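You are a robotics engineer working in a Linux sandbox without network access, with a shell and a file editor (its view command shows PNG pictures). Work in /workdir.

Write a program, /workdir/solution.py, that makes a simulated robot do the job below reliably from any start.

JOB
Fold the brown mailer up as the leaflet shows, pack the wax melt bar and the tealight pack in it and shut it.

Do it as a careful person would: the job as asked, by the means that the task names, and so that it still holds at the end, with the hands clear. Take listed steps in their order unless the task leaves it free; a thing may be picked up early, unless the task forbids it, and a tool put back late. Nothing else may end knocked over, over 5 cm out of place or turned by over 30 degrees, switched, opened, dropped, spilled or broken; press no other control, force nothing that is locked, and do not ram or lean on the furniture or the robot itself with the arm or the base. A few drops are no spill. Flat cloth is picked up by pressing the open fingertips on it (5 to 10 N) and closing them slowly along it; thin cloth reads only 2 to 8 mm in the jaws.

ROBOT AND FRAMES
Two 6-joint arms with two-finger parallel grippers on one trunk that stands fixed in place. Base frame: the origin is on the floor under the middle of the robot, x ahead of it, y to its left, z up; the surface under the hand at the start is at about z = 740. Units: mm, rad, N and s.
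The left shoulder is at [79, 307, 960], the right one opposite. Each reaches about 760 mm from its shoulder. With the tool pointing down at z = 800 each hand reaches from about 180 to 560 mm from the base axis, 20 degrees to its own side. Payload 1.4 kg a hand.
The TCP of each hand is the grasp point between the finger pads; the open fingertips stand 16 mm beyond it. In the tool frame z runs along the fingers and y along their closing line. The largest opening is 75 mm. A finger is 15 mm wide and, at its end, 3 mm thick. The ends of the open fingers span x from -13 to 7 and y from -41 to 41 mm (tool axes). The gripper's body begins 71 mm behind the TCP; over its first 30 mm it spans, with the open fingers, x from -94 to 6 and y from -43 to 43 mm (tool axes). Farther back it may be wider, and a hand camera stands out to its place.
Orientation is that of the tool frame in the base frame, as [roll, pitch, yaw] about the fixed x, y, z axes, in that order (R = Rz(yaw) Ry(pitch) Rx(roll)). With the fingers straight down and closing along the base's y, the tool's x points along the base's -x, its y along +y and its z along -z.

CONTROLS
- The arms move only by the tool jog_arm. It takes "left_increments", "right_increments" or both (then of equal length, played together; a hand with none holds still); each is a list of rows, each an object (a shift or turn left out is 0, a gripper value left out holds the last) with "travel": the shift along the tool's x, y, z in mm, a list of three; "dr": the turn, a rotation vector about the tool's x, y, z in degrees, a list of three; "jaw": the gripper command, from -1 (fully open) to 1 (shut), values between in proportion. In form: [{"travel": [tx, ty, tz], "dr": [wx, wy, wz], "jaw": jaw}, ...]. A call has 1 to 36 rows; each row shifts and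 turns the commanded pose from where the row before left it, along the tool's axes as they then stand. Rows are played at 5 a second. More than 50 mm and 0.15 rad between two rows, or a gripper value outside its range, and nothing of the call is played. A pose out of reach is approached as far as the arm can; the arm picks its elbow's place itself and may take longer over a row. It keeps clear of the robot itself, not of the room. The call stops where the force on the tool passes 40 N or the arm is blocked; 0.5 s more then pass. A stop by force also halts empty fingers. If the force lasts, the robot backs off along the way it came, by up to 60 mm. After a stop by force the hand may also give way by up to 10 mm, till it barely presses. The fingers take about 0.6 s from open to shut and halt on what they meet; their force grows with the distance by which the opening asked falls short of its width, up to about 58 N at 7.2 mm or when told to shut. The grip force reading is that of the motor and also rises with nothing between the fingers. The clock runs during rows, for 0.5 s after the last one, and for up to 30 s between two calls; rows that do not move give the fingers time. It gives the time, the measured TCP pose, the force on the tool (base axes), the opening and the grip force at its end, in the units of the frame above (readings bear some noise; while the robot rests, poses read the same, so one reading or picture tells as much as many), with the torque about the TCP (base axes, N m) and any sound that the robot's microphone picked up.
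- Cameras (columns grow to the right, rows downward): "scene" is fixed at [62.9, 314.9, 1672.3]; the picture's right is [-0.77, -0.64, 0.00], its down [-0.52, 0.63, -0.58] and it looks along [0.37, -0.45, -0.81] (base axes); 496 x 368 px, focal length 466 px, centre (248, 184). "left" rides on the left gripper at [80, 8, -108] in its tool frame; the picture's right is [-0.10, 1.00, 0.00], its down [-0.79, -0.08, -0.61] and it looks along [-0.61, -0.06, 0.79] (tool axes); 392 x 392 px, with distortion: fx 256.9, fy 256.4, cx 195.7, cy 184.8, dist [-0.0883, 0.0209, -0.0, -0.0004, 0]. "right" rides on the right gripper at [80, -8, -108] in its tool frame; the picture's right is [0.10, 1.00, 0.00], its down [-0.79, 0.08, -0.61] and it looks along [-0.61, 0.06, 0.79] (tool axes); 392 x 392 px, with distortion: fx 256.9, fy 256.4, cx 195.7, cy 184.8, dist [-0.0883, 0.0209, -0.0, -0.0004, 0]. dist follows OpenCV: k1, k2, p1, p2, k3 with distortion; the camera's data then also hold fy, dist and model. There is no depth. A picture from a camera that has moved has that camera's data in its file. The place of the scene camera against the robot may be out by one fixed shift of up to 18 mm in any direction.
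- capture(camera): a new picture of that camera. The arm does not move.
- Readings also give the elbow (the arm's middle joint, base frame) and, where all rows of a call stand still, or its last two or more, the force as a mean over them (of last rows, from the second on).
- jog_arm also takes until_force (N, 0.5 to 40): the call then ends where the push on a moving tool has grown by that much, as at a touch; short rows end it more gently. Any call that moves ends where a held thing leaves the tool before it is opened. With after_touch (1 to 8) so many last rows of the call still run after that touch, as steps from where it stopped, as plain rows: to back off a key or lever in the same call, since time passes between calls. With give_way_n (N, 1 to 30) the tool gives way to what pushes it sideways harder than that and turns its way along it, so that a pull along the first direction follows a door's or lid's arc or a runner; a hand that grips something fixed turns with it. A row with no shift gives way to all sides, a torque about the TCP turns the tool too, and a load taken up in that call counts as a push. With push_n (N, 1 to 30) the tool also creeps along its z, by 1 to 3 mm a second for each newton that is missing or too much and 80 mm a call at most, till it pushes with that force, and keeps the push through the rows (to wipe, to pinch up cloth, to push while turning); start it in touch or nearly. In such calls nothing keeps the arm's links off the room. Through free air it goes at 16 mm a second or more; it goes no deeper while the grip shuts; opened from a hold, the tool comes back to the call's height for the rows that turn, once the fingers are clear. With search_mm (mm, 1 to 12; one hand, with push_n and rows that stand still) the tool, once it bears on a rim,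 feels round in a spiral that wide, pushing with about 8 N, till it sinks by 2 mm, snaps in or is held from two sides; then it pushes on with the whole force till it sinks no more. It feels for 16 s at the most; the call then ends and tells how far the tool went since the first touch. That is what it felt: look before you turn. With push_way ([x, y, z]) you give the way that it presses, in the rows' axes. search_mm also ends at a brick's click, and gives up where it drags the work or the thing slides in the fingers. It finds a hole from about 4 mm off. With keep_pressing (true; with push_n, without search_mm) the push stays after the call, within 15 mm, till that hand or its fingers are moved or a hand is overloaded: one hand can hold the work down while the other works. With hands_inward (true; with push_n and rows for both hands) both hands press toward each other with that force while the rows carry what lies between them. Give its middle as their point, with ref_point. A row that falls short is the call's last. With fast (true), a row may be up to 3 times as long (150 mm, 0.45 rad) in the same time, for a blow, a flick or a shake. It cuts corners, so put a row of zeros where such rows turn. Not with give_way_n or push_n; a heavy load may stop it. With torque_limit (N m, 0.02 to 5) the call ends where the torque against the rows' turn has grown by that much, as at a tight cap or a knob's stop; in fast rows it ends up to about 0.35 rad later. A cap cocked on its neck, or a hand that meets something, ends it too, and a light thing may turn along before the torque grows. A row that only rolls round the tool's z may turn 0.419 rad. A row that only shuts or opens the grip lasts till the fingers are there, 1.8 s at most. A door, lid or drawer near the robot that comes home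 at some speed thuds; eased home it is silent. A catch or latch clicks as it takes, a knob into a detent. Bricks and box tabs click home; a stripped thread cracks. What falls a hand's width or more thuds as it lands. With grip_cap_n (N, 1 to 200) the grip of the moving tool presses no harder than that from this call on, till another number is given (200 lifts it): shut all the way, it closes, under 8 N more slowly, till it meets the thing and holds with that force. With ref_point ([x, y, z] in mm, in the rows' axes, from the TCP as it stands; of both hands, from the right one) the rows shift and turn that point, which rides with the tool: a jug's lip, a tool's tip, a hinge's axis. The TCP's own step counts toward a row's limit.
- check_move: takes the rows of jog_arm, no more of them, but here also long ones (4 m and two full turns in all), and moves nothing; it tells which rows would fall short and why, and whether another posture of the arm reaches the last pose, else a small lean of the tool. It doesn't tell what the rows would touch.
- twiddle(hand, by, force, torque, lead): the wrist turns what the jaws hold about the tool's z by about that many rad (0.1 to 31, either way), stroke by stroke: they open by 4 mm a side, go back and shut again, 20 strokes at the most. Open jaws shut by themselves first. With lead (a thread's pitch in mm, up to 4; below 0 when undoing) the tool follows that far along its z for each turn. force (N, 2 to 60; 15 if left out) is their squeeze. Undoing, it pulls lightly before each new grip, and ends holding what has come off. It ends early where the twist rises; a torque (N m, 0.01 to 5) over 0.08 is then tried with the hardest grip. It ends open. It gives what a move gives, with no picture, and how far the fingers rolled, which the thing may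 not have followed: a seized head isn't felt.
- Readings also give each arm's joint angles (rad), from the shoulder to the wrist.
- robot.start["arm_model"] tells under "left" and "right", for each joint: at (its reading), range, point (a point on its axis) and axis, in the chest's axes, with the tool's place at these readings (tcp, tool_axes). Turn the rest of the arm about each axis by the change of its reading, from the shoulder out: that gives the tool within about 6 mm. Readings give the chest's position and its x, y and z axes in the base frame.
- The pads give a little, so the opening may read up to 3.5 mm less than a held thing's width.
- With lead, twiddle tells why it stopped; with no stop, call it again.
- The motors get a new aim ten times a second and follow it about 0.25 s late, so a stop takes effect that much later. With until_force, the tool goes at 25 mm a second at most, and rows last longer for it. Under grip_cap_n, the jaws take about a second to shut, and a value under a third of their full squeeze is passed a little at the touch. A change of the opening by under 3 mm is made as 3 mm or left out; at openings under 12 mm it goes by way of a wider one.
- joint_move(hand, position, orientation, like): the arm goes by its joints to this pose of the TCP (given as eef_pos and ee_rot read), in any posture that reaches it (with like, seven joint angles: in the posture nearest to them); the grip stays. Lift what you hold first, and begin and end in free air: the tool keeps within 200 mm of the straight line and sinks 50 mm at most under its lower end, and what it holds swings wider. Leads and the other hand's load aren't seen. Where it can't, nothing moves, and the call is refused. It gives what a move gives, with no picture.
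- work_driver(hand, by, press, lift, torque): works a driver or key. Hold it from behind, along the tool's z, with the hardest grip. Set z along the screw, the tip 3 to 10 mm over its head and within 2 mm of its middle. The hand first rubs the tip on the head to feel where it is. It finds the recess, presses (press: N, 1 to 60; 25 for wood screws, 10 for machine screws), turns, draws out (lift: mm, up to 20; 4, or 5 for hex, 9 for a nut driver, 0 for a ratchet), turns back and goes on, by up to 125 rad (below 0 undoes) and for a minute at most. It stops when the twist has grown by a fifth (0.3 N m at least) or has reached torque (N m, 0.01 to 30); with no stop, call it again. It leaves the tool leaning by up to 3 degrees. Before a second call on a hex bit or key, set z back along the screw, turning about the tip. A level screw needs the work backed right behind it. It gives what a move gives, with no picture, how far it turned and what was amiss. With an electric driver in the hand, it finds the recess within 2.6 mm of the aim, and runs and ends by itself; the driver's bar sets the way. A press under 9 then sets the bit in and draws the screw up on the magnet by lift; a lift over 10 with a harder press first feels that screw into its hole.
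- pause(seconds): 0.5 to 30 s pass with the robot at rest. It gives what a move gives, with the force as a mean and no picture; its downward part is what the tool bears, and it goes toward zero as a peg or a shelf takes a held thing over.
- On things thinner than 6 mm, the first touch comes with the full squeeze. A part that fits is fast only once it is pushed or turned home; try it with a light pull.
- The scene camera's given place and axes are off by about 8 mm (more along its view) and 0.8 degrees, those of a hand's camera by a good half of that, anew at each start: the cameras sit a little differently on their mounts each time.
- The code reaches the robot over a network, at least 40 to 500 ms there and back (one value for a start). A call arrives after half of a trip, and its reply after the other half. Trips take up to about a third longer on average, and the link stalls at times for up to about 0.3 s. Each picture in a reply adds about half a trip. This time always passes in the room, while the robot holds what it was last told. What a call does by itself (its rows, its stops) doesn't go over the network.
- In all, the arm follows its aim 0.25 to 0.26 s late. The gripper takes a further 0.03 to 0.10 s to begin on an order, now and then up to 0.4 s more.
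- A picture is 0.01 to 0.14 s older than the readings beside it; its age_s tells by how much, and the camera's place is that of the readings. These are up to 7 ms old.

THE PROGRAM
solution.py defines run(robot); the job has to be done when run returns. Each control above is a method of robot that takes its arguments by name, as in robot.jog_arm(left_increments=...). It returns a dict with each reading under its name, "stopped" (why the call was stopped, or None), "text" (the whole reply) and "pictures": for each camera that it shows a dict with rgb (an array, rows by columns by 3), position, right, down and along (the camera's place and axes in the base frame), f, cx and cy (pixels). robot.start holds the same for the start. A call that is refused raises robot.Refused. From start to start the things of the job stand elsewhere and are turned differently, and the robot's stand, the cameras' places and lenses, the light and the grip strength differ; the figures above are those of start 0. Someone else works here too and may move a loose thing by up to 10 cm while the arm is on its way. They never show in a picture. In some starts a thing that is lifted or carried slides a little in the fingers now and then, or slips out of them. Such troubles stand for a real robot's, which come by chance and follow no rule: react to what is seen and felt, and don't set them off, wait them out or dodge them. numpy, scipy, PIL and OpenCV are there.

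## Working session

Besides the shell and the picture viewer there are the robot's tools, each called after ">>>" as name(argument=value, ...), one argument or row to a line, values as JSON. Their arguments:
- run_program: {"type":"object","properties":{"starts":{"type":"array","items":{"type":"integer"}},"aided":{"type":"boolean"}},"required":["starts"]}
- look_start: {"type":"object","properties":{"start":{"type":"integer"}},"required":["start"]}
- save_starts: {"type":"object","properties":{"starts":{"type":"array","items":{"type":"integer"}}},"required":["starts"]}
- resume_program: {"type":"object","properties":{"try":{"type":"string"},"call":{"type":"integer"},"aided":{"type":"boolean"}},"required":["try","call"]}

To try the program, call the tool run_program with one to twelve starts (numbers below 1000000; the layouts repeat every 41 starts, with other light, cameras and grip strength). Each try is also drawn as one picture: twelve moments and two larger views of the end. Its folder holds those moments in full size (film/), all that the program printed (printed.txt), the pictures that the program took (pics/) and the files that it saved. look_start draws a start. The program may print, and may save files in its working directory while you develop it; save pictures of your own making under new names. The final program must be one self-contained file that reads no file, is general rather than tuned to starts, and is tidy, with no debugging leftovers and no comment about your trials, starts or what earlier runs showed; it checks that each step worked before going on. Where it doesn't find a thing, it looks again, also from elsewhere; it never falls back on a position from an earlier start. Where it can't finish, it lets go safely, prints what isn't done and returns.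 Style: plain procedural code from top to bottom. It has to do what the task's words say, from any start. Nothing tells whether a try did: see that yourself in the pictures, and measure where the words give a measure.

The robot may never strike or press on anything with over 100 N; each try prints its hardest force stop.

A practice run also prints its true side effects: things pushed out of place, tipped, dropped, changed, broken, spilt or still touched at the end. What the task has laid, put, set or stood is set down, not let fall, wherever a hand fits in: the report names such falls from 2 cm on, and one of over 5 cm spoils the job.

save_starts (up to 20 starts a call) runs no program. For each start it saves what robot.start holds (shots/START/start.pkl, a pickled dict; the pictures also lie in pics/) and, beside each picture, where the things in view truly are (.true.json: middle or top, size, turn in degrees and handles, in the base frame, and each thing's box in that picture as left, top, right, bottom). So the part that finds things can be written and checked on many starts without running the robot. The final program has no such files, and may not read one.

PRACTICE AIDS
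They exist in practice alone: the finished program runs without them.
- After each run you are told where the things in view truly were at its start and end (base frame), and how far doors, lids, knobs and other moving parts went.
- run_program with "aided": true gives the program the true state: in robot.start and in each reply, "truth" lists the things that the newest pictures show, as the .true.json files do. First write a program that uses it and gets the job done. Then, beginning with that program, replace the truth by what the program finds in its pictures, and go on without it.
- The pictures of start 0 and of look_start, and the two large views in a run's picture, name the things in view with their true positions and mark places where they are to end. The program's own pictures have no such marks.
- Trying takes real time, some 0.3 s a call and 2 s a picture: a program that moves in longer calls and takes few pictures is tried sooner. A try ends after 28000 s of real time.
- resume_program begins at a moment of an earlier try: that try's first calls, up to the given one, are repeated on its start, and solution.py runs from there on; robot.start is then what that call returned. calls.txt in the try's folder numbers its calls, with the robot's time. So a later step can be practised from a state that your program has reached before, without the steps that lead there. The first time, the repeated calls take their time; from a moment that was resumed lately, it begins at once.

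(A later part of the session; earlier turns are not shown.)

>>> run_program(
  starts=[35,12,3,27,20,34],
  aided=true,
)

```text
start 35: the program ran to its end; ended at 269 s after 111 calls; force stops 3, the hardest at 40 N; side effects: order box front is still touched; picture: runs/092_start35/film.png
truly, at the start (base frame, mm): brown mailer middle [486.0, 11.0, 741.0], turned -92.0 degrees; wax melt bar middle [470.0, 294.0, 749.0], turned -107.0 degrees; brown mailer inside top [490.0, 10.0, 743.0], turned -92.0 degrees; tealight pack middle [482.0, -339.0, 749.0], turned -95.0 degrees; brown mailer left front ear middle [407.0, 120.0, 741.0], turned to -0.0 degrees (shut 90.0, open 0.0); brown mailer front wall middle [403.0, 13.0, 741.0], turned to 0.0 degrees (shut 90.0, open 0.0); brown mailer left outer wall middle [489.0, 130.0, 741.0], turned to -0.0 degrees (shut 90.0, open 0.0); brown mailer left wall top middle [490.0, 165.0, 741.0], turned to -0.0 degrees (shut 90.0, open 0.0); brown mailer left inner wall middle [491.0, 199.0, 741.0], turned to -0.0 degrees (shut 90.0, open 0.0); brown mailer right front ear middle [401.0, -95.0, 741.0], turned to -0.0 degrees (shut 90.0, open 0.0); brown mailer left back ear middle [570.0, 116.0, 741.0], turned to 0.0 degrees (shut 90.0, open 0.0); brown mailer back wall middle [569.0, 8.0, 741.0], turned to -0.0 degrees (shut 90.0, open 0.0); brown mailer right outer wall middle [482.0, -109.0, 741.0], turned to -0.0 degrees (shut 90.0, open 0.0); brown mailer right wall top middle [481.0, -144.0, 741.0], turned to -0.0 degrees (shut 90.0, open 0.0); brown mailer right back ear middle [564.0, -99.0, 741.0], turned to 0.0 degrees (shut 90.0, open 0.0); brown mailer right inner wall middle [480.0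, -178.0, 741.0], turned to -0.0 degrees (shut 90.0, open 0.0)
truly, at the end (base frame, mm): brown mailer middle [409.0, -78.0, 741.0], turned 7.0 degrees; wax melt bar middle [470.0, 294.0, 749.0], turned -107.0 degrees; brown mailer inside top [408.0, -74.0, 743.0], turned 7.0 degrees; brown mailer front wall middle [418.0, -160.0, 741.0], turned to -0.0 degrees (shut 90.0, open 0.0); brown mailer tuck flap middle [384.0, 139.0, 796.0], turned to 66.4 degrees (shut 90.0, open 0.0); brown mailer lid middle [390.0, 84.0, 761.0], turned to 0.5 degrees (shut 90.0, open 0.0); brown mailer left front ear middle [311.0, -171.0, 742.0], turned to 0.1 degrees (shut 90.0, open 0.0); brown mailer right front ear middle [525.0, -147.0, 742.0], turned to 0.1 degrees (shut 90.0, open 0.0); brown mailer left lid wing middle [291.0, 72.0, 761.0], turned to 0.2 degrees (shut 90.0, open 0.0); brown mailer right lid wing middle [490.0, 95.0, 760.0], turned to 0.0 degrees (shut 90.0, open 0.0); brown mailer back wall middle [400.0, 4.0, 747.0], turned to 9.5 degrees (shut 90.0, open 0.0); brown mailer left outer wall middle [290.0, -92.0, 742.0], turned to 0.0 degrees (shut 90.0, open 0.0); brown mailer right outer wall middle [528.0, -64.0, 742.0], turned to 0.0 degrees (shut 90.0, open 0.0); brown mailer left back ear middle [293.0, -10.0, 746.0], turned to 0.1 degrees (shut 90.0, open 0.0); brown mailer right back ear middle [507.0, 15.0, 746.0], turned to 0.1 degrees (shut 90.0, open 0.0); brown mailer left wall top middle [255.0, -96.0, 742.0], turned to -0.1 degrees (shut 90.0, open 0.0)
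truly, parts that move: brown mailer left front ear turns from 90 (shut) to 0 (open) degrees: -0 at the start, -0 to 0.1 on the way, 0.1 at the end; brown mailer front wall turns from 90 (shut) to 0 (open) degrees: 0 at the start, 0 to 0.1 on the way, -0 at the end; brown mailer left outer wall turns from 90 (shut) to 0 (open) degrees: -0 at the start, -0 to -0 on the way, 0 at the end; brown mailer left wall top turns from 90 (shut) to 0 (open) degrees: -0 at the start, -0.1 to -0 on the way, -0.1 at the end; brown mailer left inner wall turns from 90 (shut) to 0 (open) degrees: -0 at the start, -0 to -0 on the way, -0 at the end; brown mailer right front ear turns from 90 (shut) to 0 (open) degrees: -0 at the start, -0 to 0.1 on the way, 0.1 at the end; brown mailer left back ear turns from 90 (shut) to 0 (open) degrees: 0 at the start, 0 to 0.1 on the way, 0.1 at the end; brown mailer back wall turns from 90 (shut) to 0 (open) degrees: -0 at the start, -0 to 27.6 on the way, 9.5 at the end
start_front_crease: a move was stopped: stopped in row 4 (left hand): the force on the too
start_front_crease: a move was stopped: stopped in row 4 (left hand): the force on the too
start_front_crease: a move was stopped: stopped in row 4 (left hand): the force on the too

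start 12: the program ran to its end; ended at 680 s after 345 calls; force stops 0; side effects: none; picture: runs/092_start12/film.png
truly, at the start (base frame, mm): brown mailer middle [361.0, -154.0, 741.0], turned -60.0 degrees; wax melt bar middle [349.0, 264.0, 749.0], turned -127.0 degrees; brown mailer inside top [364.0, -152.0, 743.0], turned -60.0 degrees; tealight pack middle [375.0, -413.0, 749.0], turned -87.0 degrees; brown mailer left inner wall middle [268.0, 10.0, 741.0], turned to -0.0 degrees (shut 90.0, open 0.0); brown mailer left wall top middle [285.0, -19.0, 741.0], turned to -0.0 degrees (shut 90.0, open 0.0); brown mailer left outer wall middle [302.0, -50.0, 741.0], turned to -0.0 degrees (shut 90.0, open 0.0); brown mailer left back ear middle [379.0, -20.0, 741.0], turned to 0.0 degrees (shut 90.0, open 0.0); brown mailer left front ear middle [237.0, -101.0, 741.0], turned to -0.0 degrees (shut 90.0, open 0.0); brown mailer right front ear middle [343.0, -288.0, 741.0], turned to -0.0 degrees (shut 90.0, open 0.0); brown mailer front wall middle [289.0, -195.0, 741.0], turned to 0.0 degrees (shut 90.0, open 0.0); brown mailer left lid wing middle [454.0, 14.0, 741.0], turned to 0.0 degrees (shut 90.0, open 0.0); brown mailer right outer wall middle [420.0, -259.0, 741.0], turned to -0.0 degrees (shut 90.0, open 0.0); brown mailer right wall top middle [437.0, -289.0, 741.0], turned to -0.0 degrees (shut 90.0, open 0.0); brown mailer right inner wall middle [454.0, -318.0, 741.0], turned to -0.0 degrees (shut 90.0, open 0.0); brown mailer back wall middle [433.0, -113.0, 741.0], turned to -0.0 degrees (shut 90.0, open 0.0)
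truly, at the end (base frame, mm): brown mailer middle [381.0, -170.0, 793.0], turned -98.0 degrees; wax melt bar middle [356.0, -138.0, 764.0], turned 82.0 degrees; brown mailer lid middle [275.0, -154.0, 866.0], turned to -26.6 degrees (shut 90.0, open 0.0); brown mailer right lid wing middle [260.0, -253.0, 866.0], turned to 1.4 degrees (shut 90.0, open 0.0); brown mailer back wall middle [350.0, -165.0, 844.0], turned to 90.3 degrees (shut 90.0, open 0.0); brown mailer tuck flap middle [207.0, -144.0, 874.0], turned to 58.6 degrees (shut 90.0, open 0.0); brown mailer left lid wing middle [287.0, -55.0, 863.0], turned to 10.4 degrees (shut 90.0, open 0.0); brown mailer right wall top middle [306.0, -245.0, 793.0], turned to 80.0 degrees (shut 90.0, open 0.0); brown mailer right outer wall middle [337.0, -253.0, 793.0], turned to 89.6 degrees (shut 90.0, open 0.0); brown mailer left wall top middle [331.0, -76.0, 793.0], turned to 79.4 degrees (shut 90.0, open 0.0); brown mailer left outer wall middle [363.0, -78.0, 793.0], turned to 89.6 degrees (shut 90.0, open 0.0); brown mailer front wall middle [350.0, -165.0, 741.0], turned to 90.0 degrees (shut 90.0, open 0.0); lavender pane middle [503.0, 420.0, 807.0], turned -90.0 degrees; heather pane middle [623.0, 420.0, 807.0], turned -90.0 degrees; heather pane middle [503.0, 545.0, 807.0], turned -90.0 degrees; mailer leaflet middle [725.0, -107.0, 873.0], turned -92.0 degrees
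truly, parts that move: brown mailer left inner wall turns from 90 (shut) to 0 (open) degrees: -0 at the start, -0 to 110 on the way, 99.9 at the end; brown mailer left wall top turns from 90 (shut) to 0 (open) degrees: -0 at the start, -0 to 89.4 on the way, 79.4 at the end; brown mailer left outer wall turns from 90 (shut) to 0 (open) degrees: -0 at the start, -0 to 90.4 on the way, 89.6 at the end; brown mailer left back ear turns from 90 (shut) to 0 (open) degrees: 0 at the start, -0.7 to 137.9 on the way, 89.5 at the end; brown mailer left front ear turns from 90 (shut) to 0 (open) degrees: -0 at the start, -17.9 to 140.1 on the way, 89.5 at the end; brown mailer right front ear turns from 90 (shut) to 0 (open) degrees: -0 at the start, -17.9 to 149.5 on the way, 89.5 at the end; brown mailer front wall turns from 90 (shut) to 0 (open) degrees: 0 at the start, 0 to 143 on the way, 90 at the end; brown mailer left lid wing turns from 90 (shut) to 0 (open) degrees: 0 at the start, 0 to 29.5 on the way, 10.4 at the end
crease_wings: the left hand missed the wing
crease_wings: the mailer is not to be seen as it should be
crease_wings: the mailer is not to be seen as it should be

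start 3: the program ran to its end; ended at 791 s after 414 calls; force stops 0; side effects: none; picture: runs/092_start3/film.png
truly, at the start (base frame, mm): brown mailer middle [396.0, -69.0, 741.0], turned -105.0 degrees; wax melt bar middle [384.0, 268.0, 749.0], turned -115.0 degrees; brown mailer inside top [400.0, -70.0, 743.0], turned -105.0 degrees; tealight pack middle [397.0, -419.0, 749.0], turned -85.0 degrees; brown mailer right inner wall middle [346.0, -251.0, 741.0], turned to -0.0 degrees (shut 90.0, open 0.0); brown mailer right wall top middle [355.0, -218.0, 741.0], turned to -0.0 degrees (shut 90.0, open 0.0); brown mailer right outer wall middle [364.0, -185.0, 741.0], turned to -0.0 degrees (shut 90.0, open 0.0); brown mailer right front ear middle [289.0, -151.0, 741.0], turned to -0.0 degrees (shut 90.0, open 0.0); brown mailer right back ear middle [446.0, -194.0, 741.0], turned to 0.0 degrees (shut 90.0, open 0.0); brown mailer left front ear middle [346.0, 56.0, 741.0], turned to -0.0 degrees (shut 90.0, open 0.0); brown mailer right lid wing middle [528.0, -209.0, 741.0], turned to 0.0 degrees (shut 90.0, open 0.0); brown mailer front wall middle [316.0, -47.0, 741.0], turned to 0.0 degrees (shut 90.0, open 0.0); brown mailer back wall middle [476.0, -91.0, 741.0], turned to -0.0 degrees (shut 90.0, open 0.0); brown mailer left outer wall middle [428.0, 47.0, 741.0], turned to -0.0 degrees (shut 90.0, open 0.0); brown mailer left wall top middle [437.0, 80.0, 741.0], turned to -0.0 degrees (shut 90.0, open 0.0); brown mailer left inner wall middle [446.0, 113.0, 741.0], turned to -0.0 degrees (shut 90.0, open 0.0)
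truly, at the end (base frame, mm): brown mailer middle [395.0, -175.0, 793.0], turned -103.0 degrees; wax melt bar middle [372.0, -140.0, 764.0], turned -103.0 degrees; brown mailer lid middle [290.0, -151.0, 866.0], turned to -26.4 degrees (shut 90.0, open 0.0); brown mailer right lid wing middle [268.0, -249.0, 865.0], turned to 1.5 degrees (shut 90.0, open 0.0); brown mailer back wall middle [364.0, -168.0, 844.0], turned to 90.6 degrees (shut 90.0, open 0.0); brown mailer tuck flap middle [225.0, -136.0, 870.0], turned to 64.2 degrees (shut 90.0, open 0.0); brown mailer left lid wing middle [310.0, -53.0, 862.0], turned to 10.0 degrees (shut 90.0, open 0.0); brown mailer right outer wall middle [345.0, -254.0, 793.0], turned to 89.6 degrees (shut 90.0, open 0.0); brown mailer left wall top middle [352.0, -78.0, 793.0], turned to 78.3 degrees (shut 90.0, open 0.0); brown mailer left outer wall middle [384.0, -82.0, 793.0], turned to 89.7 degrees (shut 90.0, open 0.0); brown mailer front wall middle [365.0, -168.0, 741.0], turned to 90.0 degrees (shut 90.0, open 0.0); lavender pane middle [553.0, 420.0, 807.0], turned -90.0 degrees; heather pane middle [673.0, 420.0, 807.0], turned -90.0 degrees; heather pane middle [553.0, 545.0, 807.0], turned -90.0 degrees
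truly, parts that move: brown mailer right inner wall turns from 90 (shut) to 0 (open) degrees: -0 at the start, -0 to 110.7 on the way, 99.3 at the end; brown mailer right wall top turns from 90 (shut) to 0 (open) degrees: -0 at the start, -0.1 to 99.4 on the way, 80 at the end; brown mailer right outer wall turns from 90 (shut) to 0 (open) degrees: -0 at the start, -0 to 90.4 on the way, 89.6 at the end; brown mailer right front ear turns from 90 (shut) to 0 (open) degrees: -0 at the start, -18.9 to 147.9 on the way, 89.5 at the end; brown mailer right back ear turns from 90 (shut) to 0 (open) degrees: 0 at the start, -4.7 to 138.3 on the way, 89.5 at the end; brown mailer left front ear turns from 90 (shut) to 0 (open) degrees: -0 at the start, -18.9 to 142.6 on the way, 89.5 at the end; brown mailer right lid wing turns from 90 (shut) to 0 (open) degrees: 0 at the start, -11.1 to 13.7 on the way, 1.5 at the end; brown mailer front wall turns from 90 (shut) to 0 (open) degrees: 0 at the start, 0 to 143.3 on the way, 90 at the end
close_left_side: the left side wall does not click home
pack_tealights: the tealight pack is not between the fingers
crease_wings: the left hand missed the wing
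crease_wings: the mailer is not to be seen as it should be
crease_wings: the mailer is not to be seen as it should be

start 27: the program ran to its end; ended at 1115 s after 514 calls; force stops 1, the hardest at 40 N; side effects: order box right dust is still touched; order box left dust is still touched; picture: runs/092_start27/film.png
truly, at the start (base frame, mm): brown mailer middle [507.0, 88.0, 741.0], turned 149.0 degrees; wax melt bar middle [525.0, 331.0, 749.0], turned -79.0 degrees; brown mailer inside top [505.0, 85.0, 743.0], turned 149.0 degrees; tealight pack middle [480.0, -256.0, 749.0], turned -101.0 degrees; brown mailer tuck flap middle [381.0, -119.0, 741.0], turned to -0.0 degrees (shut 90.0, open 0.0); brown mailer right inner wall middle [346.0, 187.0, 741.0], turned to -0.0 degrees (shut 90.0, open 0.0); brown mailer right wall top middle [375.0, 169.0, 741.0], turned to -0.0 degrees (shut 90.0, open 0.0); brown mailer right front ear middle [458.0, 214.0, 741.0], turned to -0.0 degrees (shut 90.0, open 0.0); brown mailer left lid wing middle [507.0, -104.0, 741.0], turned to 0.0 degrees (shut 90.0, open 0.0); lavender pane middle [653.0, 520.0, 807.0], turned -90.0 degrees
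truly, at the end (base frame, mm): brown mailer middle [403.0, 1.0, 741.0], turned -89.0 degrees; wax melt bar middle [375.0, -5.0, 771.0], turned -89.0 degrees; brown mailer inside top [407.0, 1.0, 743.0], turned -89.0 degrees; tealight pack middle [375.0, -2.0, 752.0], turned -89.0 degrees; brown mailer left lid wing middle [476.0, 101.0, 849.0], turned to 13.7 degrees (shut 90.0, open 0.0); brown mailer right lid wing middle [483.0, -98.0, 847.0], turned to 2.8 degrees (shut 90.0, open 0.0); brown mailer left wall top middle [401.0, 86.0, 805.0], turned to 79.8 degrees (shut 90.0, open 0.0); brown mailer right wall top middle [404.0, -84.0, 805.0], turned to 79.3 degrees (shut 90.0, open 0.0); brown mailer left back ear middle [430.0, 86.0, 772.0], turned to 89.5 degrees (shut 90.0, open 0.0); brown mailer right back ear middle [433.0, -84.0, 772.0], turned to 89.5 degrees (shut 90.0, open 0.0); brown mailer left outer wall middle [401.0, 89.0, 773.0], turned to 89.6 degrees (shut 90.0, open 0.0); brown mailer left inner wall middle [401.0, 82.0, 775.0], turned to 99.4 degrees (shut 90.0, open 0.0); brown mailer right outer wall middle [404.0, -88.0, 773.0], turned to 89.6 degrees (shut 90.0, open 0.0); brown mailer right inner wall middle [404.0, -81.0, 775.0], turned to 99.9 degrees (shut 90.0, open 0.0); brown mailer lid middle [482.0, 2.0, 846.0], turned to -32.6 degrees (shut 90.0, open 0.0); brown mailer tuck flap middle [496.0, 2.0, 912.0], turned to 62.3 degrees (shut 90.0, open 0.0)
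truly, parts that move: brown mailer tuck flap turns from 90 (shut) to 0 (open) degrees: -0 at the start, -0 to 113.7 on the way, 62.3 at the end; brown mailer right inner wall turns from 90 (shut) to 0 (open) degrees: -0 at the start, -0 to 111.5 on the way, 99.9 at the end; brown mailer right wall top turns from 90 (shut) to 0 (open) degrees: -0 at the start, -0.1 to 99.3 on the way, 79.3 at the end; brown mailer right front ear turns from 90 (shut) to 0 (open) degrees: -0 at the start, -20.5 to 144.4 on the way, 89.5 at the end; brown mailer left lid wing turns from 90 (shut) to 0 (open) degrees: 0 at the start, 0 to 29.2 on the way, 13.7 at the end; brown mailer right outer wall turns from 90 (shut) to 0 (open) degrees: -0 at the start, -0 to 90.4 on the way, 89.6 at the end; brown mailer right back ear turns from 90 (shut) to 0 (open) degrees: 0 at the start, -0.5 to 135.5 on the way, 89.5 at the end; brown mailer lid turns from 90 (shut) to 0 (open) degrees: -0 at the start, -65.5 to 13.2 on the way, -32.6 at the end
crease_flap: a move was stopped: stopped in row 10 (right hand): the force on the t
start_front_crease: the front panel does not stay folded
close_right_side: the right side wall does not click home
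pack_wax: the wax melt bar is not between the fingers
pack_wax: the wax melt bar is not between the fingers
crease_wings: the left hand missed the wing
crease_wings: the left hand missed the wing
crease_wings: the left hand missed the wing

start 20: the program ran to its end; ended at 740 s after 364 calls; force stops 0; side effects: order box right back ear is still touched; picture: runs/092_start20/film.png
truly, at the start (base frame, mm): brown mailer middle [351.0, -59.0, 741.0], turned -84.0 degrees; wax melt bar middle [424.0, 264.0, 749.0], turned -85.0 degrees; brown mailer inside top [355.0, -58.0, 743.0], turned -84.0 degrees; tealight pack middle [427.0, -384.0, 749.0], turned -90.0 degrees; brown mailer left inner wall middle [331.0, 129.0, 741.0], turned to -0.0 degrees (shut 90.0, open 0.0); brown mailer left wall top middle [334.0, 95.0, 741.0], turned to -0.0 degrees (shut 90.0, open 0.0); brown mailer left outer wall middle [338.0, 61.0, 741.0], turned to -0.0 degrees (shut 90.0, open 0.0); brown mailer left front ear middle [258.0, 40.0, 741.0], turned to -0.0 degrees (shut 90.0, open 0.0); brown mailer left back ear middle [420.0, 57.0, 741.0], turned to 0.0 degrees (shut 90.0, open 0.0); brown mailer right wall top middle [368.0, -212.0, 741.0], turned to -0.0 degrees (shut 90.0, open 0.0); brown mailer right inner wall middle [371.0, -246.0, 741.0], turned to -0.0 degrees (shut 90.0, open 0.0); brown mailer right outer wall middle [364.0, -178.0, 741.0], turned to -0.0 degrees (shut 90.0, open 0.0); brown mailer right front ear middle [281.0, -174.0, 741.0], turned to -0.0 degrees (shut 90.0, open 0.0); brown mailer right back ear middle [444.0, -157.0, 741.0], turned to 0.0 degrees (shut 90.0, open 0.0); brown mailer front wall middle [269.0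, -67.0, 741.0], turned to 0.0 degrees (shut 90.0, open 0.0); brown mailer left lid wing middle [504.0, 59.0, 741.0], turned to 0.0 degrees (shut 90.0, open 0.0)
truly, at the end (base frame, mm): brown mailer middle [405.0, -1.0, 742.0], turned -96.0 degrees; wax melt bar middle [424.0, 264.0, 749.0], turned -85.0 degrees; brown mailer inside top [409.0, -2.0, 743.0], turned -96.0 degrees; brown mailer left outer wall middle [414.0, 87.0, 773.0], turned to 89.7 degrees (shut 90.0, open 0.0); brown mailer right back ear middle [424.0, -90.0, 772.0], turned to 86.7 degrees (shut 90.0, open 0.0); brown mailer left front ear middle [382.0, 87.0, 774.0], turned to 89.4 degrees (shut 90.0, open 0.0); brown mailer left wall top middle [414.0, 84.0, 805.0], turned to 77.1 degrees (shut 90.0, open 0.0); brown mailer right front ear middle [363.0, -83.0, 774.0], turned to 86.7 degrees (shut 90.0, open 0.0); brown mailer right outer wall middle [392.0, -120.0, 742.0], turned to 0.8 degrees (shut 90.0, open 0.0); brown mailer right wall top middle [388.0, -155.0, 742.0], turned to -0.0 degrees (shut 90.0, open 0.0); brown mailer right lid wing middle [473.0, -109.0, 846.0], turned to 0.0 degrees (shut 90.0, open 0.0); brown mailer back wall middle [456.0, -7.0, 773.0], turned to 89.4 degrees (shut 90.0, open 0.0); brown mailer front wall middle [350.0, 5.0, 773.0], turned to 83.0 degrees (shut 90.0, open 0.0); brown mailer right inner wall middle [384.0, -189.0, 743.0], turned to 0.1 degrees (shut 90.0, open 0.0); brown mailer left lid wing middle [490.0, 90.0, 849.0], turned to 13.3 degrees (shut 90.0, open 0.0); brown mailer lid middle [484.0, -10.0, 846.0], turned to -32.4 degrees (shut 90.0, open 0.0)
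truly, parts that move: brown mailer left inner wall turns from 90 (shut) to 0 (open) degrees: -0 at the start, -0 to 113 on the way, 101.8 at the end; brown mailer left wall top turns from 90 (shut) to 0 (open) degrees: -0 at the start, -0 to 87.9 on the way, 77.1 at the end; brown mailer left outer wall turns from 90 (shut) to 0 (open) degrees: -0 at the start, -0 to 91 on the way, 89.7 at the end; brown mailer left front ear turns from 90 (shut) to 0 (open) degrees: -0 at the start, -21 to 140.8 on the way, 89.4 at the end; brown mailer left back ear turns from 90 (shut) to 0 (open) degrees: 0 at the start, -1.9 to 146.6 on the way, 89.5 at the end; brown mailer right wall top turns from 90 (shut) to 0 (open) degrees: -0 at the start, -0.1 to -0 on the way, -0 at the end; brown mailer right inner wall turns from 90 (shut) to 0 (open) degrees: -0 at the start, -0 to 0.1 on the way, 0.1 at the end; brown mailer right outer wall turns from 90 (shut) to 0 (open) degrees: -0 at the start, -0 to 7.4 on the way, 0.8 at the end
close_left_side: the left side wall does not click home
close_left_side: the left side wall does not click home
close_left_side: the left side wall does not click home

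start 34: the program ran to its end; ended at 972 s after 448 calls; force stops 0; side effects: none; picture: runs/092_start34/film.png
truly, at the start (base frame, mm): brown mailer middle [362.0, -123.0, 741.0], turned -9.0 degrees; wax melt bar middle [370.0, 265.0, 749.0], turned -115.0 degrees; brown mailer inside top [363.0, -119.0, 743.0], turned -9.0 degrees; tealight pack middle [404.0, -362.0, 749.0], turned -70.0 degrees; brown mailer left lid wing middle [289.0, 55.0, 741.0], turned to 0.0 degrees (shut 90.0, open 0.0); brown mailer left back ear middle [268.0, -26.0, 741.0], turned to 0.0 degrees (shut 90.0, open 0.0); brown mailer lid middle [387.0, 40.0, 741.0], turned to -0.0 degrees (shut 90.0, open 0.0); brown mailer back wall middle [375.0, -41.0, 741.0], turned to -0.0 degrees (shut 90.0, open 0.0); brown mailer left outer wall middle [244.0, -104.0, 741.0], turned to -0.0 degrees (shut 90.0, open 0.0); brown mailer left wall top middle [209.0, -99.0, 741.0], turned to -0.0 degrees (shut 90.0, open 0.0); brown mailer tuck flap middle [399.0, 117.0, 741.0], turned to -0.0 degrees (shut 90.0, open 0.0); brown mailer left inner wall middle [176.0, -94.0, 741.0], turned to -0.0 degrees (shut 90.0, open 0.0); brown mailer right lid wing middle [486.0, 24.0, 741.0], turned to 0.0 degrees (shut 90.0, open 0.0); brown mailer left front ear middle [244.0, -187.0, 741.0], turned to -0.0 degrees (shut 90.0, open 0.0); brown mailer right back ear middle [481.0, -59.0, 741.0], turned to 0.0 degrees (shut 90.0, open 0.0); brown mailer front wall middle [350.0, -204.0, 741.0], turned to 0.0 degrees (shut 90.0, open 0.0)
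truly, at the end (base frame, mm): brown mailer middle [382.0, -178.0, 741.0], turned -141.0 degrees; wax melt bar middle [388.0, -138.0, 771.0], turned -141.0 degrees; brown mailer inside top [385.0, -181.0, 743.0], turned -141.0 degrees; tealight pack middle [375.0, -152.0, 752.0], turned 40.0 degrees; brown mailer left wall top middle [448.0, -124.0, 805.0], turned to 78.6 degrees (shut 90.0, open 0.0); brown mailer left front ear middle [430.0, -102.0, 772.0], turned to 89.5 degrees (shut 90.0, open 0.0); brown mailer left inner wall middle [445.0, -127.0, 775.0], turned to 100.6 degrees (shut 90.0, open 0.0); brown mailer left outer wall middle [451.0, -122.0, 773.0], turned to 89.7 degrees (shut 90.0, open 0.0); brown mailer left lid wing middle [505.0, -171.0, 850.0], turned to 10.6 degrees (shut 90.0, open 0.0); brown mailer front wall middle [350.0, -138.0, 773.0], turned to 89.4 degrees (shut 90.0, open 0.0); brown mailer tuck flap middle [435.0, -244.0, 915.0], turned to 63.2 degrees (shut 90.0, open 0.0); brown mailer lid middle [430.0, -237.0, 848.0], turned to -30.1 degrees (shut 90.0, open 0.0); brown mailer back wall middle [414.0, -218.0, 773.0], turned to 90.6 degrees (shut 90.0, open 0.0); brown mailer right lid wing middle [352.0, -299.0, 848.0], turned to 1.2 degrees (shut 90.0, open 0.0); brown mailer right wall top middle [316.0, -232.0, 805.0], turned to 80.2 degrees (shut 90.0, open 0.0); brown mailer right inner wall middle [319.0, -229.0, 775.0], turned to 99.0 degrees (shut 90.0, open 0.0)
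truly, parts that move: brown mailer left lid wing turns from 90 (shut) to 0 (open) degrees: 0 at the start, 0 to 30.5 on the way, 10.6 at the end; brown mailer left back ear turns from 90 (shut) to 0 (open) degrees: 0 at the start, -5.6 to 140.7 on the way, 89.5 at the end; brown mailer lid turns from 90 (shut) to 0 (open) degrees: -0 at the start, -66.1 to 13.3 on the way, -30.1 at the end; brown mailer back wall turns from 90 (shut) to 0 (open) degrees: -0 at the start, -0 to 104.8 on the way, 90.6 at the end; brown mailer left outer wall turns from 90 (shut) to 0 (open) degrees: -0 at the start, -0 to 90.4 on the way, 89.7 at the end; brown mailer left wall top turns from 90 (shut) to 0 (open) degrees: -0 at the start, -0 to 88.6 on the way, 78.6 at the end; brown mailer tuck flap turns from 90 (shut) to 0 (open) degrees: -0 at the start, -0 to 116.9 on the way, 63.2 at the end; brown mailer left inner wall turns from 90 (shut) to 0 (open) degrees: -0 at the start, -0 to 111.7 on the way, 100.6 at the end
close_left_side: the left side wall does not click home
pack_tealights: the tealight pack is not between the fingers
crease_wings: the left hand missed the wing
crease_wings: a move was stopped: left hand out of reach, approached as far as the a
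crease_wings: a move was stopped: left hand out of reach, approached as far as the a
```

```bash
cd /workdir; cut -c1-170 runs/092_start12/dev.txt | sed -n '/^close_left/,$p'; echo ======; cut -c1-170 runs/092_start35/dev.txt | sed -n '/^start_front/,$p' | head -8
```

```text
close_left_side 366 c176
  L22 c179 q0.52 [385 3 y-89] 
  L23 c184 q0.61 [389 6 y-91] back=89 rbe=88
  L24 c187 q0.62 [390 6 y-91] 
    .lid back [392 6 y-92] lbe=84 llw=30 lid=-66
  L25 c196 q0.64 [390 5 y-91] llw=13 lid=-36
  L26 c200 q0.62 [390 5 y-91] back=84
    .rolled [388 2 y-89] lbe=89 lfe=89 li=67 lo=90 lt=89 rbe=91
SOUND heard: click
    .seated 16 -1 [388 4 y-89] front=88 li=100 lt=80
close_right_side 471 c237
  L27 c246 q0.54 [400 2 y-91 t3] back=87 rbe=78
    .tipped [400 7 y-91 t8] 
  L28 c254 q0.55 [404 11 y-90 t1] rbe=82 ro=42
    .rolled [405 10 y-90 t1] rbe=90 rfe=90 ri=53 ro=90 rt=99
SOUND heard: click
    .seated 12 -1 [405 8 y-90] ri=100 rt=80
  L29 c286 q0.65 [406 8 y-89] 
pack_tealights 553 c286
  item [ 376. -414.] 93 d [ 1. -1.] 0
  L30 c295 q0.41 [406 8 y-89] 
  slip 0.75 [ 3.4 -1.4]
down r goal [6.6 0.  9. ] err [ 2.9 -4.   3.8] felt [-0.4  0.7 -4.7] [406 8 y-89] back=89
  packed 0.94 [-6.9 -4.1]
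pack_wax 588 c300
  item [348. 264.] 54 d [-1.  0.] 1
  L31 c309 q0.56 [406 8 y-89] 
  slip 0.72 [-0.8  0.9]
down l goal [-9.2  0.  28. ] err [-1.9 -1.5  1.5] felt [ 0.9  0.8 -5.1] [406 8 y-89] 
  packed 0.99 [ 5.9 -0.6]
crease_wings 623 c314
  L32 c316 q0.61 [406 8 y-89] 
  L33 c320 q0.47 [406 8 y-89] 
  opening 26.2
TROUBLE the left hand missed the wing
STOP stopped in row 4 (left hand): the held thing left the tool; the commanded pose is now the measured one
  L34 c338 q0.07* [381 -170 y-98 t90] flap=59 front=90 llw=10 lid=-27 | d[-34 -4 2] | lid~29 flap~65
TROUBLE the mailer is not to be seen as it should be
  L35 c345 q0.07* [381 -170 y-98 t90]  | d[-35 -3 1] | lid~30 flap~65
TROUBLE the mailer is not to be seen as it should be
======
start_front_crease 127 c63
STOP stopped in row 4 (left hand): the force on the tool passed its limit at 40 N (the readings are from after the stop); the commanded pose is now the mea
TROUBLE a move was stopped: stopped in row 4 (left hand): the force on the tool passed its limit at 40 N (the readings are from after the stop); the commanded pose is now
  L7 c84 q0.58* [409 -80 y7] back=9
start_front_crease 160 c84
STOP stopped in row 4 (left hand): the force on the tool passed its limit at 40 N (the readings are from after the stop); the commanded pose is now the mea
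TROUBLE a move was stopped: stopped in row 4 (left hand): the force on the tool passed its limit at 40 N (the readings are from after the stop); the commanded pose is now
  L8 c105 q0.59* [409 -79 y7] 
```

```bash
cd /workdir; sed -n '318,328p' runs/092_start12/calls.txt; for s in 3 27 34; do echo == $s; cut -c1-150 runs/092_start$s/dev.txt | grep -B3 -A3 "between the\|opening" | grep -v "^IK"| head -40; done; grep -n "wing" runs/079_start35/printed.txt | head -8 | cut -c1-200
```

```text
318 627.6 s jog_arm
319 627.8 s capture
320 628.0 s capture
321 630.5 s jog_arm
322 632.7 s jog_arm
323 634.0 s jog_arm
324 636.3 s jog_arm
325 638.7 s jog_arm
326 639.6 s jog_arm
327 640.9 s jog_arm
328 644.2 s jog_arm
== 3
  L33 c336 q0.67 [409 -1 y-89] 
pack_tealights 622 c336
  item [ 398. -416.] 96 d [1. 3.] 1
TROUBLE the tealight pack is not between the fingers
  L34 c353 q0.45* [409 -1 y-89] 
pack_tealights 658 c353
  item [ 356. -402.] 102 d [ 3. -1.] 0
--
crease_wings 736 c383
  L37 c385 q0.64 [409 -1 y-89] 
  L38 c389 q0.43 [409 -1 y-89] 
  opening 22.4
TROUBLE the left hand missed the wing
STOP stopped in row 8 (left hand): the held thing left the tool; the commanded pose is now the measured one
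== 27
  packed 0.93 [-9.5 -2.4]
pack_wax 835 c387
  item [532. 324.] 102 d [ 7. -7.] 1
TROUBLE the wax melt bar is not between the fingers
  L36 c404 q0.30* [400 7 y-90] 
pack_wax 867 c404
  item [562. 290.] 108 d [-10.  -3.] -1
TROUBLE the wax melt bar is not between the fingers
  L37 c420 q0.30* [400 7 y-90] 
pack_wax 918 c420
  item [588. 286.] 108 d [ 1. -3.] 0
--
crease_wings 975 c436
  L39 c438 q0.58 [400 7 y-90] 
  L40 c442 q0.47 [400 7 y-90] 
  opening 25.6
TROUBLE the left hand missed the wing
STOP stopped in row 4 (right hand): the held thing left the tool; the commanded pose is now the measured one
  L41 c460 q0.38* [435 -20 y-78] lid=-33 rlw=2
--
  L43 c465 q0.64 [435 -20 y-78] 
  L44 c473 q0.60 [400 1 y-90] 
  L45 c477 q0.47 [400 1 y-90] 
  opening 22.8
TROUBLE the left hand missed the wing
STOP stopped in row 4 (right hand): the held thing left the tool; the commanded pose is now the measured one
  L46 c495 q0.36* [435 -25 y-78] 
--
  L48 c500 q0.61 [435 -25 y-78] 
  L49 c508 q0.59 [403 1 y-89] 
  L50 c512 q0.51 [403 1 y-89] 
  opening 25.6
TROUBLE the left hand missed the wing
== 34
pack_tealights 724 c331
  item [ 402. -370.] 111 d [-2. -8.] 1
STOP stopped in row 5 (right hand): the held thing left the tool; the commanded pose is now the measured one
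TROUBLE the tealight pack is not between the fingers
  L32 c352 q0.57* [409 5 y-89] 
pack_tealights 766 c352
  packed 0.0 [-360.   260.5]
--
crease_wings 857 c382
  L35 c384 q0.69 [409 5 y-89] front=89
  L36 c388 q0.47 [409 5 y-89] 
  opening 25.3
TROUBLE the left hand missed the wing
STOP stopped in row 4 (left hand): the held thing left the tool; the commanded pose is now the measured one
  L37 c406 q0.45* [382 -178 y-141] back=91 flap=63 llw=11 lid=-30
```

```bash
cd /workdir; cut -c1-130 runs/092_start27/dev.txt | sed -n '/^pack_wax/,/^crease_w/p' | head -24; for s in 3 20 34; do echo == $s; cut -c1-150 runs/092_start$s/dev.txt | sed -n '/^close_left/,/^close_right/p' | grep -v "^IK"; done; echo == 27;  cut -c1-150 runs/092_start27/dev.txt | sed -n '/^close_left/,/^pack_t/p' | grep -v "^IK"
```

```text
pack_wax 835 c387
  item [532. 324.] 102 d [ 7. -7.] 1
TROUBLE the wax melt bar is not between the fingers
  L36 c404 q0.30* [400 7 y-90] 
pack_wax 867 c404
  item [562. 290.] 108 d [-10.  -3.] -1
TROUBLE the wax melt bar is not between the fingers
  L37 c420 q0.30* [400 7 y-90] 
pack_wax 918 c420
  item [588. 286.] 108 d [ 1. -3.] 0
  L38 c431 q0.39 [400 7 y-90] 
  slip 0.66 [3.4 0.8]
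down l goal [-13.4   0.   28. ] err [-2.9 -1.6  1.3] felt [ 0.5  0.2 -4.1] [400 7 y-90] 
  packed 0.97 [7.1 1.7]
crease_wings 975 c436
== 3
close_left_side 356 c182
  L23 c185 q0.54 [385 0 y-87] 
  L24 c190 q0.57 [391 1 y-89] back=88 flap=69 rbe=89
  L25 c193 q0.58 [391 1 y-89] lo=40
    .lid back [392 2 y-90] flap=64 llw=29 lid=-66
  L26 c202 q0.62 [390 0 y-88] llw=13 lid=-36
  L27 c206 q0.60 [390 0 y-88] back=84
    .rolled [389 -3 y-87] lbe=90 lfe=90 li=64 lo=90 lt=90 rbe=91
    .seated 16 -1 [388 -5 y-86 t1] li=101 lt=79
TROUBLE the left side wall does not click home
  L28 c256 q0.35* [388 -5 y-87] back=82 rbe=81
close_left_side 470 c256
  L29 c259 q0.56 [388 -5 y-87] 
  L30 c264 q0.54 [393 -4 y-90] back=88 rbe=87
    .rolled [393 -4 y-90] 
SOUND heard: click
    .seated 12 -1 [393 -4 y-90] front=88
close_right_side 549 c288
== 20
close_left_side 388 c182
  L23 c185 q0.58 [386 4 y-89] 
  L24 c190 q0.61 [390 4 y-91] back=88 rbe=89
  L25 c193 q0.59 [390 4 y-91]  | d[-1 -6 0]
    .lid back [393 4 y-93] llw=30 lid=-65
  L26 c202 q0.66 [390 3 y-91] llw=13 lid=-35 | d[-0 -6 0]
  L27 c206 q0.70 [391 3 y-91] back=83 | d[-0 -7 0]
    .rolled [387 -2 y-89] lfe=90 li=68 lo=90 lt=88 rbe=92
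    .seated 16 -1 [386 -2 y-89 t1] li=102 lt=78
TROUBLE the left side wall does not click home
  L28 c256 q0.37* [387 -2 y-89] lbe=90 rbe=79
close_left_side 514 c256
STOP right hand out of reach, approached as far as the arm can: row 8 (row 8: the arm would meet the robot's body; short by 4.0 mm and 0.017 rad)
  L29 c260 q0.58 [387 -2 y-89] 
  L30 c265 q0.52 [397 2 y-96 t1] back=88 rbe=86 | d[-3 -8 1] | li~95
    .rolled [394 -1 y-93 t1] rbe=89
    .seated 16 -1 [395 -3 y-93] 
TROUBLE the left side wall does not click home
  L31 c318 q0.31* [397 -3 y-93] back=81 lid=-32 rbe=79 | d[-7 -7 2] | front~90
close_left_side 637 c318
  L32 c321 q0.56 [397 -3 y-93]  | d[-4 -6 1] | rbe~87
  L33 c326 q0.52 [407 2 y-98 t1] back=88 rbe=84 | d[-5 -8 1]
    .rolled [405 0 y-97 t1] 
    .seated 16 -1 [405 -1 y-96] rbe=87
TROUBLE the left side wall does not click home
== 34
close_left_side 397 c170
  L21 c173 q0.58 [390 2 y-90] 
  L22 c178 q0.59 [393 5 y-92] back=89 rbe=88
  L23 c181 q0.58 [393 5 y-92] 
    .lid back [396 6 y-93] llw=30 lid=-66
  L24 c190 q0.66 [393 4 y-91] llw=14 lid=-36
  L25 c194 q0.70 [393 4 y-91] back=83
    .rolled [391 2 y-89] front=84 lbe=90 lfe=90 li=66 lo=90 lt=89 rbe=91
    .seated 16 -1 [392 1 y-90 t1] li=101 lt=79
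TROUBLE the left side wall does not click home
  L26 c244 q0.46* [391 1 y-90] rbe=85
close_left_side 534 c244
STOP right hand out of reach, approached as far as the arm can: row 7 (row 7: the arm would meet the robot's body; short by 6.0 mm and 0.035 rad)
  L27 c248 q0.58 [391 1 y-90] 
  L28 c254 q0.56* [414 13 y-102 t1] back=88 rbe=80
    .rolled [412 12 y-101 t1] 
SOUND heard: click
    .seated 0 -1 [412 11 y-100 t1] front=87
close_right_side 618 c272
== 27
close_left_side 498 c213
  L25 c216 q0.56 [383 68 y-89]  | ri~7
  L26 c221 q0.60 [385 68 y-90] back=88 rbe=89
  L27 c224 q0.65 [386 68 y-90] 
    .lid back [388 68 y-91] llw=29 lo=34 lid=-66
  L28 c233 q0.68 [386 67 y-89] llw=14 lid=-35
    .rolled [385 65 y-88] lbe=90 lfe=90 li=60 lo=90 lt=95 rbe=91
SOUND heard: click
    .seated 16 -1 [385 66 y-88] front=88 li=100 lt=80
close_right_side 599 c267
  L29 c276 q0.57 [397 60 y-90] rbe=79
    .tipped [397 65 y-90 t8] 
  L30 c284 q0.58 [402 67 y-88] rbe=90 ro=46
    .rolled [402 67 y-88] rfe=90 ri=54 ro=90 rt=99
    .seated 16 -1 [402 66 y-89] ri=103 rt=77
TROUBLE the right side wall does not click home
  L31 c334 q0.29* [403 66 y-88] flap=62 | d[3 -6 -0]
close_right_side 706 c334
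  L32 c337 q0.54 [403 66 y-88] 
  L33 c343 q0.59 [402 66 y-89]  | d[5 -6 -0]
    .rolled [402 66 y-89] 
SOUND heard: click
    .seated 12 -1 [402 64 y-89 t1] ri=101 rt=80
  L34 c371 q0.64 [400 7 y-90] 
pack_tealights 799 c371
```

```bash
cd /workdir; cut -c1-150 runs/092_start35/dev.txt | sed -n '1,/^start_front/p'; sed -n '63,69p' runs/092_start35/calls.txt; cut -c1-150 runs/092_start27/dev.txt | sed -n '1,/^raise_front/p'
```

```text
survey 0 c0
  L0 c4 q0.76* [486 11 y-92] 
crease_flap 8 c4
  L1 c10 q0.67 [380 -40 y-63] 
  L2 c16 q0.56 [385 -73 y-20] 
  L3 c22 q0.58 [408 -78 y7] 
  L4 c25 q0.65 [408 -78 y7] 
  L5 c45 q0.71 [409 -79 y7] back=7
    .peak [409 -79 y7 t7] flap=117
  L6 c63 q0.68 [409 -79 y7] flap=66
start_front_crease 127 c63
63 127.5 s capture
64 131.4 s jog_arm
65 132.9 s jog_arm
66 134.5 s jog_arm
67 135.8 s jog_arm
68 138.3 s jog_arm
69 139.9 s jog_arm
survey 0 c0
  L0 c4 q0.51* [507 88 y149] 
crease_flap 8 c4
  L1 c10 q0.64 [470 34 y114]  | d[9 3 -1]
STOP stopped in row 10 (right hand): the force on the tool passed its limit at 40 N (the readings are from after the stop); the commanded pose is now 
TROUBLE a move was stopped: stopped in row 10 (right hand): the force on the tool passed its limit at 40 N (the readings are from after the stop); the
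  L2 c28 q0.50* [470 6 y86]  | d[7 0 -1]
crease_flap 60 c28
  L3 c34 q0.65 [446 -17 y52]  | d[9 1 -1]
  L4 c40 q0.60 [387 -44 y7]  | d[8 2 -1]
  L5 c43 q0.67 [387 -44 y7] 
  L6 c63 q0.79 [387 -45 y6] back=7
    .peak [389 -45 y6 t8] flap=114
  L7 c81 q0.61 [389 -46 y6] flap=64
start_front_crease 183 c81
    .peak [393 -84 y6 t75] back=22 front=75 lo=2 lid=5 ro=2
  L8 c93 q0.62 [388 -42 y5 t7] back=8 front=30 lo=0 lid=-0 ro=0 | front~-10
TROUBLE the front panel does not stay folded
IK right miss 0 lean 7 [-0.37, 0.65, 1.24, 1.5, 0.85, -0.52]
  L9 c106 q0.33* [388 -42 y5 t7]  | front~21
start_front_crease 230 c106
raise_front_wall 230 c106
```

```bash
cd /workdir; grep -l "click" runs/0[4-8]*/printed.txt runs/0[89]*/dev.txt 2>/dev/null | tr '\n' ' ' | sed 's/runs.//g; s/.printed.txt//g'; echo; for r in $(grep -l "click" runs/0[4-7]*/printed.txt | tail -7); do echo "== $r"; grep -B4 -A1 "click" $r | cut -c1-190 | head -14; done
```

```text
047_start35 051_start35 052_start35 058_start35 064_start35 068_start35 086_start35 090_start8/dev.txt 092_start12/dev.txt 092_start20/dev.txt 092_start27/dev.txt 092_start3/dev.txt 092_start34/dev.txt 
== runs/047_start35/printed.txt
cap8 l goal [-85.  -0.  42.] err [-5.9  1.2 -6.2] felt [-0.4 -1.5  6.4] [411 -19 742 y-80 t0] bw=91 fw=85 lbe=90? lfe=90 liw=110 low=90 lt=70 l=-18? rbe=84 rfe=84 tf=-2?
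9.0 19.9
slide l goal [-85.  -0.  38.] err [-6.3 -0.  -4.2] felt [  0.5   1.6 -11.6] [411 -19 742 y-80 t0] bw=91 fw=85 lbe=90? lfe=90 liw=110 low=90 lt=70 l=-18? rbe=84 rfe=84 tf=-2?
slide l goal [-85.  -0.  32.] err [-6.  -0.9  0.2] felt [  0.7   2.3 -17.9] [410 -19 742 y-80 t0] bw=91 fw=85 lbe=90? lfe=90 liw=105 low=90 lt=75 l=-18? rbe=84 rfe=84 tf=-2?
SOUND heard: click
slide l goal [-85.  -0.  22.] err [-8.2 -2.5  6.8] felt [  1.3   3.7 -25. ] [410 -19 742 y-80 t0] bw=91 fw=88 lbe=90? lfe=90 liw=98 low=90 lt=82 l=-18? rbe=84 rfe=84 tf=-2?
== runs/051_start35/printed.txt
open o 89.9 t 69.6 i 109.0 sum 178.6 tab x 80.18 z 3.24 open 25.4 grip 0.0 tip [86.7 -7.8 10.8] felt [-0.3  2.  -4.4] [417 -21 741 y-75 t0]
cap12 o 90.4 t 68.8 i 111.2 sum 180.0 tab x 81.75 z 3.25 open 10.1 grip 9.0 tip [84.7 -7.7 39.2] felt [ 0.6 -0.6  4.2] [418 -21 742 y-75 t0]
push10 o 90.4 t 74.0 i 106.1 sum 180.1 tab x 81.67 z 2.66 open 10.3 grip 10.1 tip [84.6 -7.4 37.1] felt [ 0.7 -1.4  5.7] [418 -21 741 y-75 t0]
None time_s: 502.9 | left_eef_pos: [378.1, 57.6, 782.5] | left_ee_rot: [3.103, 0.421, -2.915] | left_force: [-0.1, 2.6, 15.1] | left_mean force: [-0.13, 2.03, 14.78] | left_ft_torque: [-0.29
SOUND heard: click
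push18 o 90.4 t 79.6 i 100.7 sum 180.3 tab x 81.74 z 2.00 open 10.5 grip 11.7 tip [84.1 -3.8 29.9] felt [ 1.  -4.6 11.4] [418 -21 741 y-75 t0]
== runs/052_start35/printed.txt
wiped r goal [85. -4. 20.] err [ 3.5 -7.6 12.4] felt [ -0.2   6.6 -30.2] [417 -22 741 y-76 t0] bw=89? fw=89 lbe=90? lfe=90 liw=98 low=90 lt=83 l=-18? rbe=90 rfe=90 riw=105 row=90 rt=75 tf=-2
SOUND heard: click
wiped r goal [85. -4. 20.] err [  4.2 -10.2  11.8] felt [ -0.1   6.8 -33.6] [417 -22 741 y-76 t0] bw=89? fw=89 lbe=90? lfe=90 liw=98 low=90 lt=83 l=-18? rbe=90 rfe=90 riw=99 row=90 rt=81 tf=
== runs/058_start35/printed.txt
level r goal [66. -4. 54.] err [0.1 3.  1.7] felt [-0.3 -0.1 -2.8] [428 -41 743 y-83 t1] riw=11 rt=79
65 r goal [74.5 -4.  13.5] err [-1.8  5.8  7.1] felt [ 0.   0.6 -3.9] [428 -41 743 y-83 t1] riw=60 rt=94
shut r goal [85.1 -4.  18. ] err [-0.2  8.2  3.4] felt [ 1.1 -2.3  4.1] [428 -41 742 y-82 t1] riw=112 rt=68
8.6
SOUND heard: click
wiped r goal [85. -4. 20.] err [3.3 4.3 1.7] felt [  0.1   1.5 -19.7] [428 -42 741 y-82 t0] riw=92 rt=89
== runs/064_start35/printed.txt
off 0.0 z83 f4 fw=84.9 bw=86.7 ow=89.8 t=69.8 iw=108.6
opened 23.9 z25 f-5 fw=84.9 bw=86.7 ow=89.8 t=69.7 iw=108.5
squeezed 9.2 z25 f-5 fw=84.9 bw=86.7 ow=90.0 t=70.0 iw=110.0
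x 2.0353936176187517
SOUND heard: click
pressed 9.2 z24 f-4 fw=88.0 bw=86.8 ow=89.7 t=81.3 iw=99.0
== runs/068_start35/printed.txt
level l goal [-66.  -4.  54.] err [0.7 4.1 6.2] felt [ 3.   1.6 -7.7] [437 -55 741 y-82 t0] lt=65
65 l goal [-74.5  -4.   13.5] err [ 1.4  4.6 10.6] felt [ 0.4  0.4 -3.8] [437 -55 741 y-82 t0] liw=54 lt=95
shut g8.4 F57 z25 f-1 x=81.79 t=68.8 | 
in g10.5 F12 z25 f-1 x=80.67 t=68.9 | 6 g10.5 F12 z25 f-1 x=80.67 t=68.9 | 4.5 g10.1 F9 z25 f-0 x=81.40 t=70.1 | 3 g9.7 F6 z25 f0 x=81.70 t=70.8 | 2 g9.7 F6 z25 f0 x=81.68 t=71.3 | 1 g8.8 F3
in g10.5 F12 z24 f-1 x=80.92 t=74.1 | 6 g10.9 F15 z22 f-11 x=80.48 t=73.9 | SOUND heard: click
4.5 g10.1 F7 z21 f-11 x=81.64 t=80.3 | opened g28.3 F0 z21 f1 x=80.42 t=79.8 | 
--
level r goal [66. -4. 54.] err [-0.6  2.5  1. ] felt [-0.1 -0.2 -2.6] [431 -52 741 y-81 t0] rt=78
65 r goal [74.5 -4.  13.5] err [-1.8  3.1  7. ] felt [ 0.2  0.8 -4.4] [431 -52 741 y-81 t0] riw=54 rt=99
shut g8.6 F56 z22 f3 x=81.76 t=69.1 | 
in g10.5 F8 z22 f2 x=80.75 t=69.6 | 6 g10.5 F8 z22 f2 x=80.75 t=69.6 | 4.5 g10.1 F5 z22 f2 x=81.50 t=70.4 | 3 g9.7 F8 z22 f-1 x=81.69 t=71.1 | 2 g9.4 F8 z22 f-1 x=81.65 t=72.3 | 1 g9.4 F7 z2
in g10.1 F13 z22 f3 x=81.44 t=75.2 | 6 g10.3 F14 z20 f-8 x=81.53 t=75.7 | 4.5 g9.9 F12 z20 f-8 x=81.71 t=77.3 | 3 g9.4 F10 z19 f-12 x=81.69 t=78.0 | 2 g9.4 F10 z19 f-12 x=81.76 t=79.9 | SOUN
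1 g9.4 F9 z19 f-11 x=81.64 t=80.2 | opened g28.3 F0 z22 f7 x=80.53 t=79.9 | 
```

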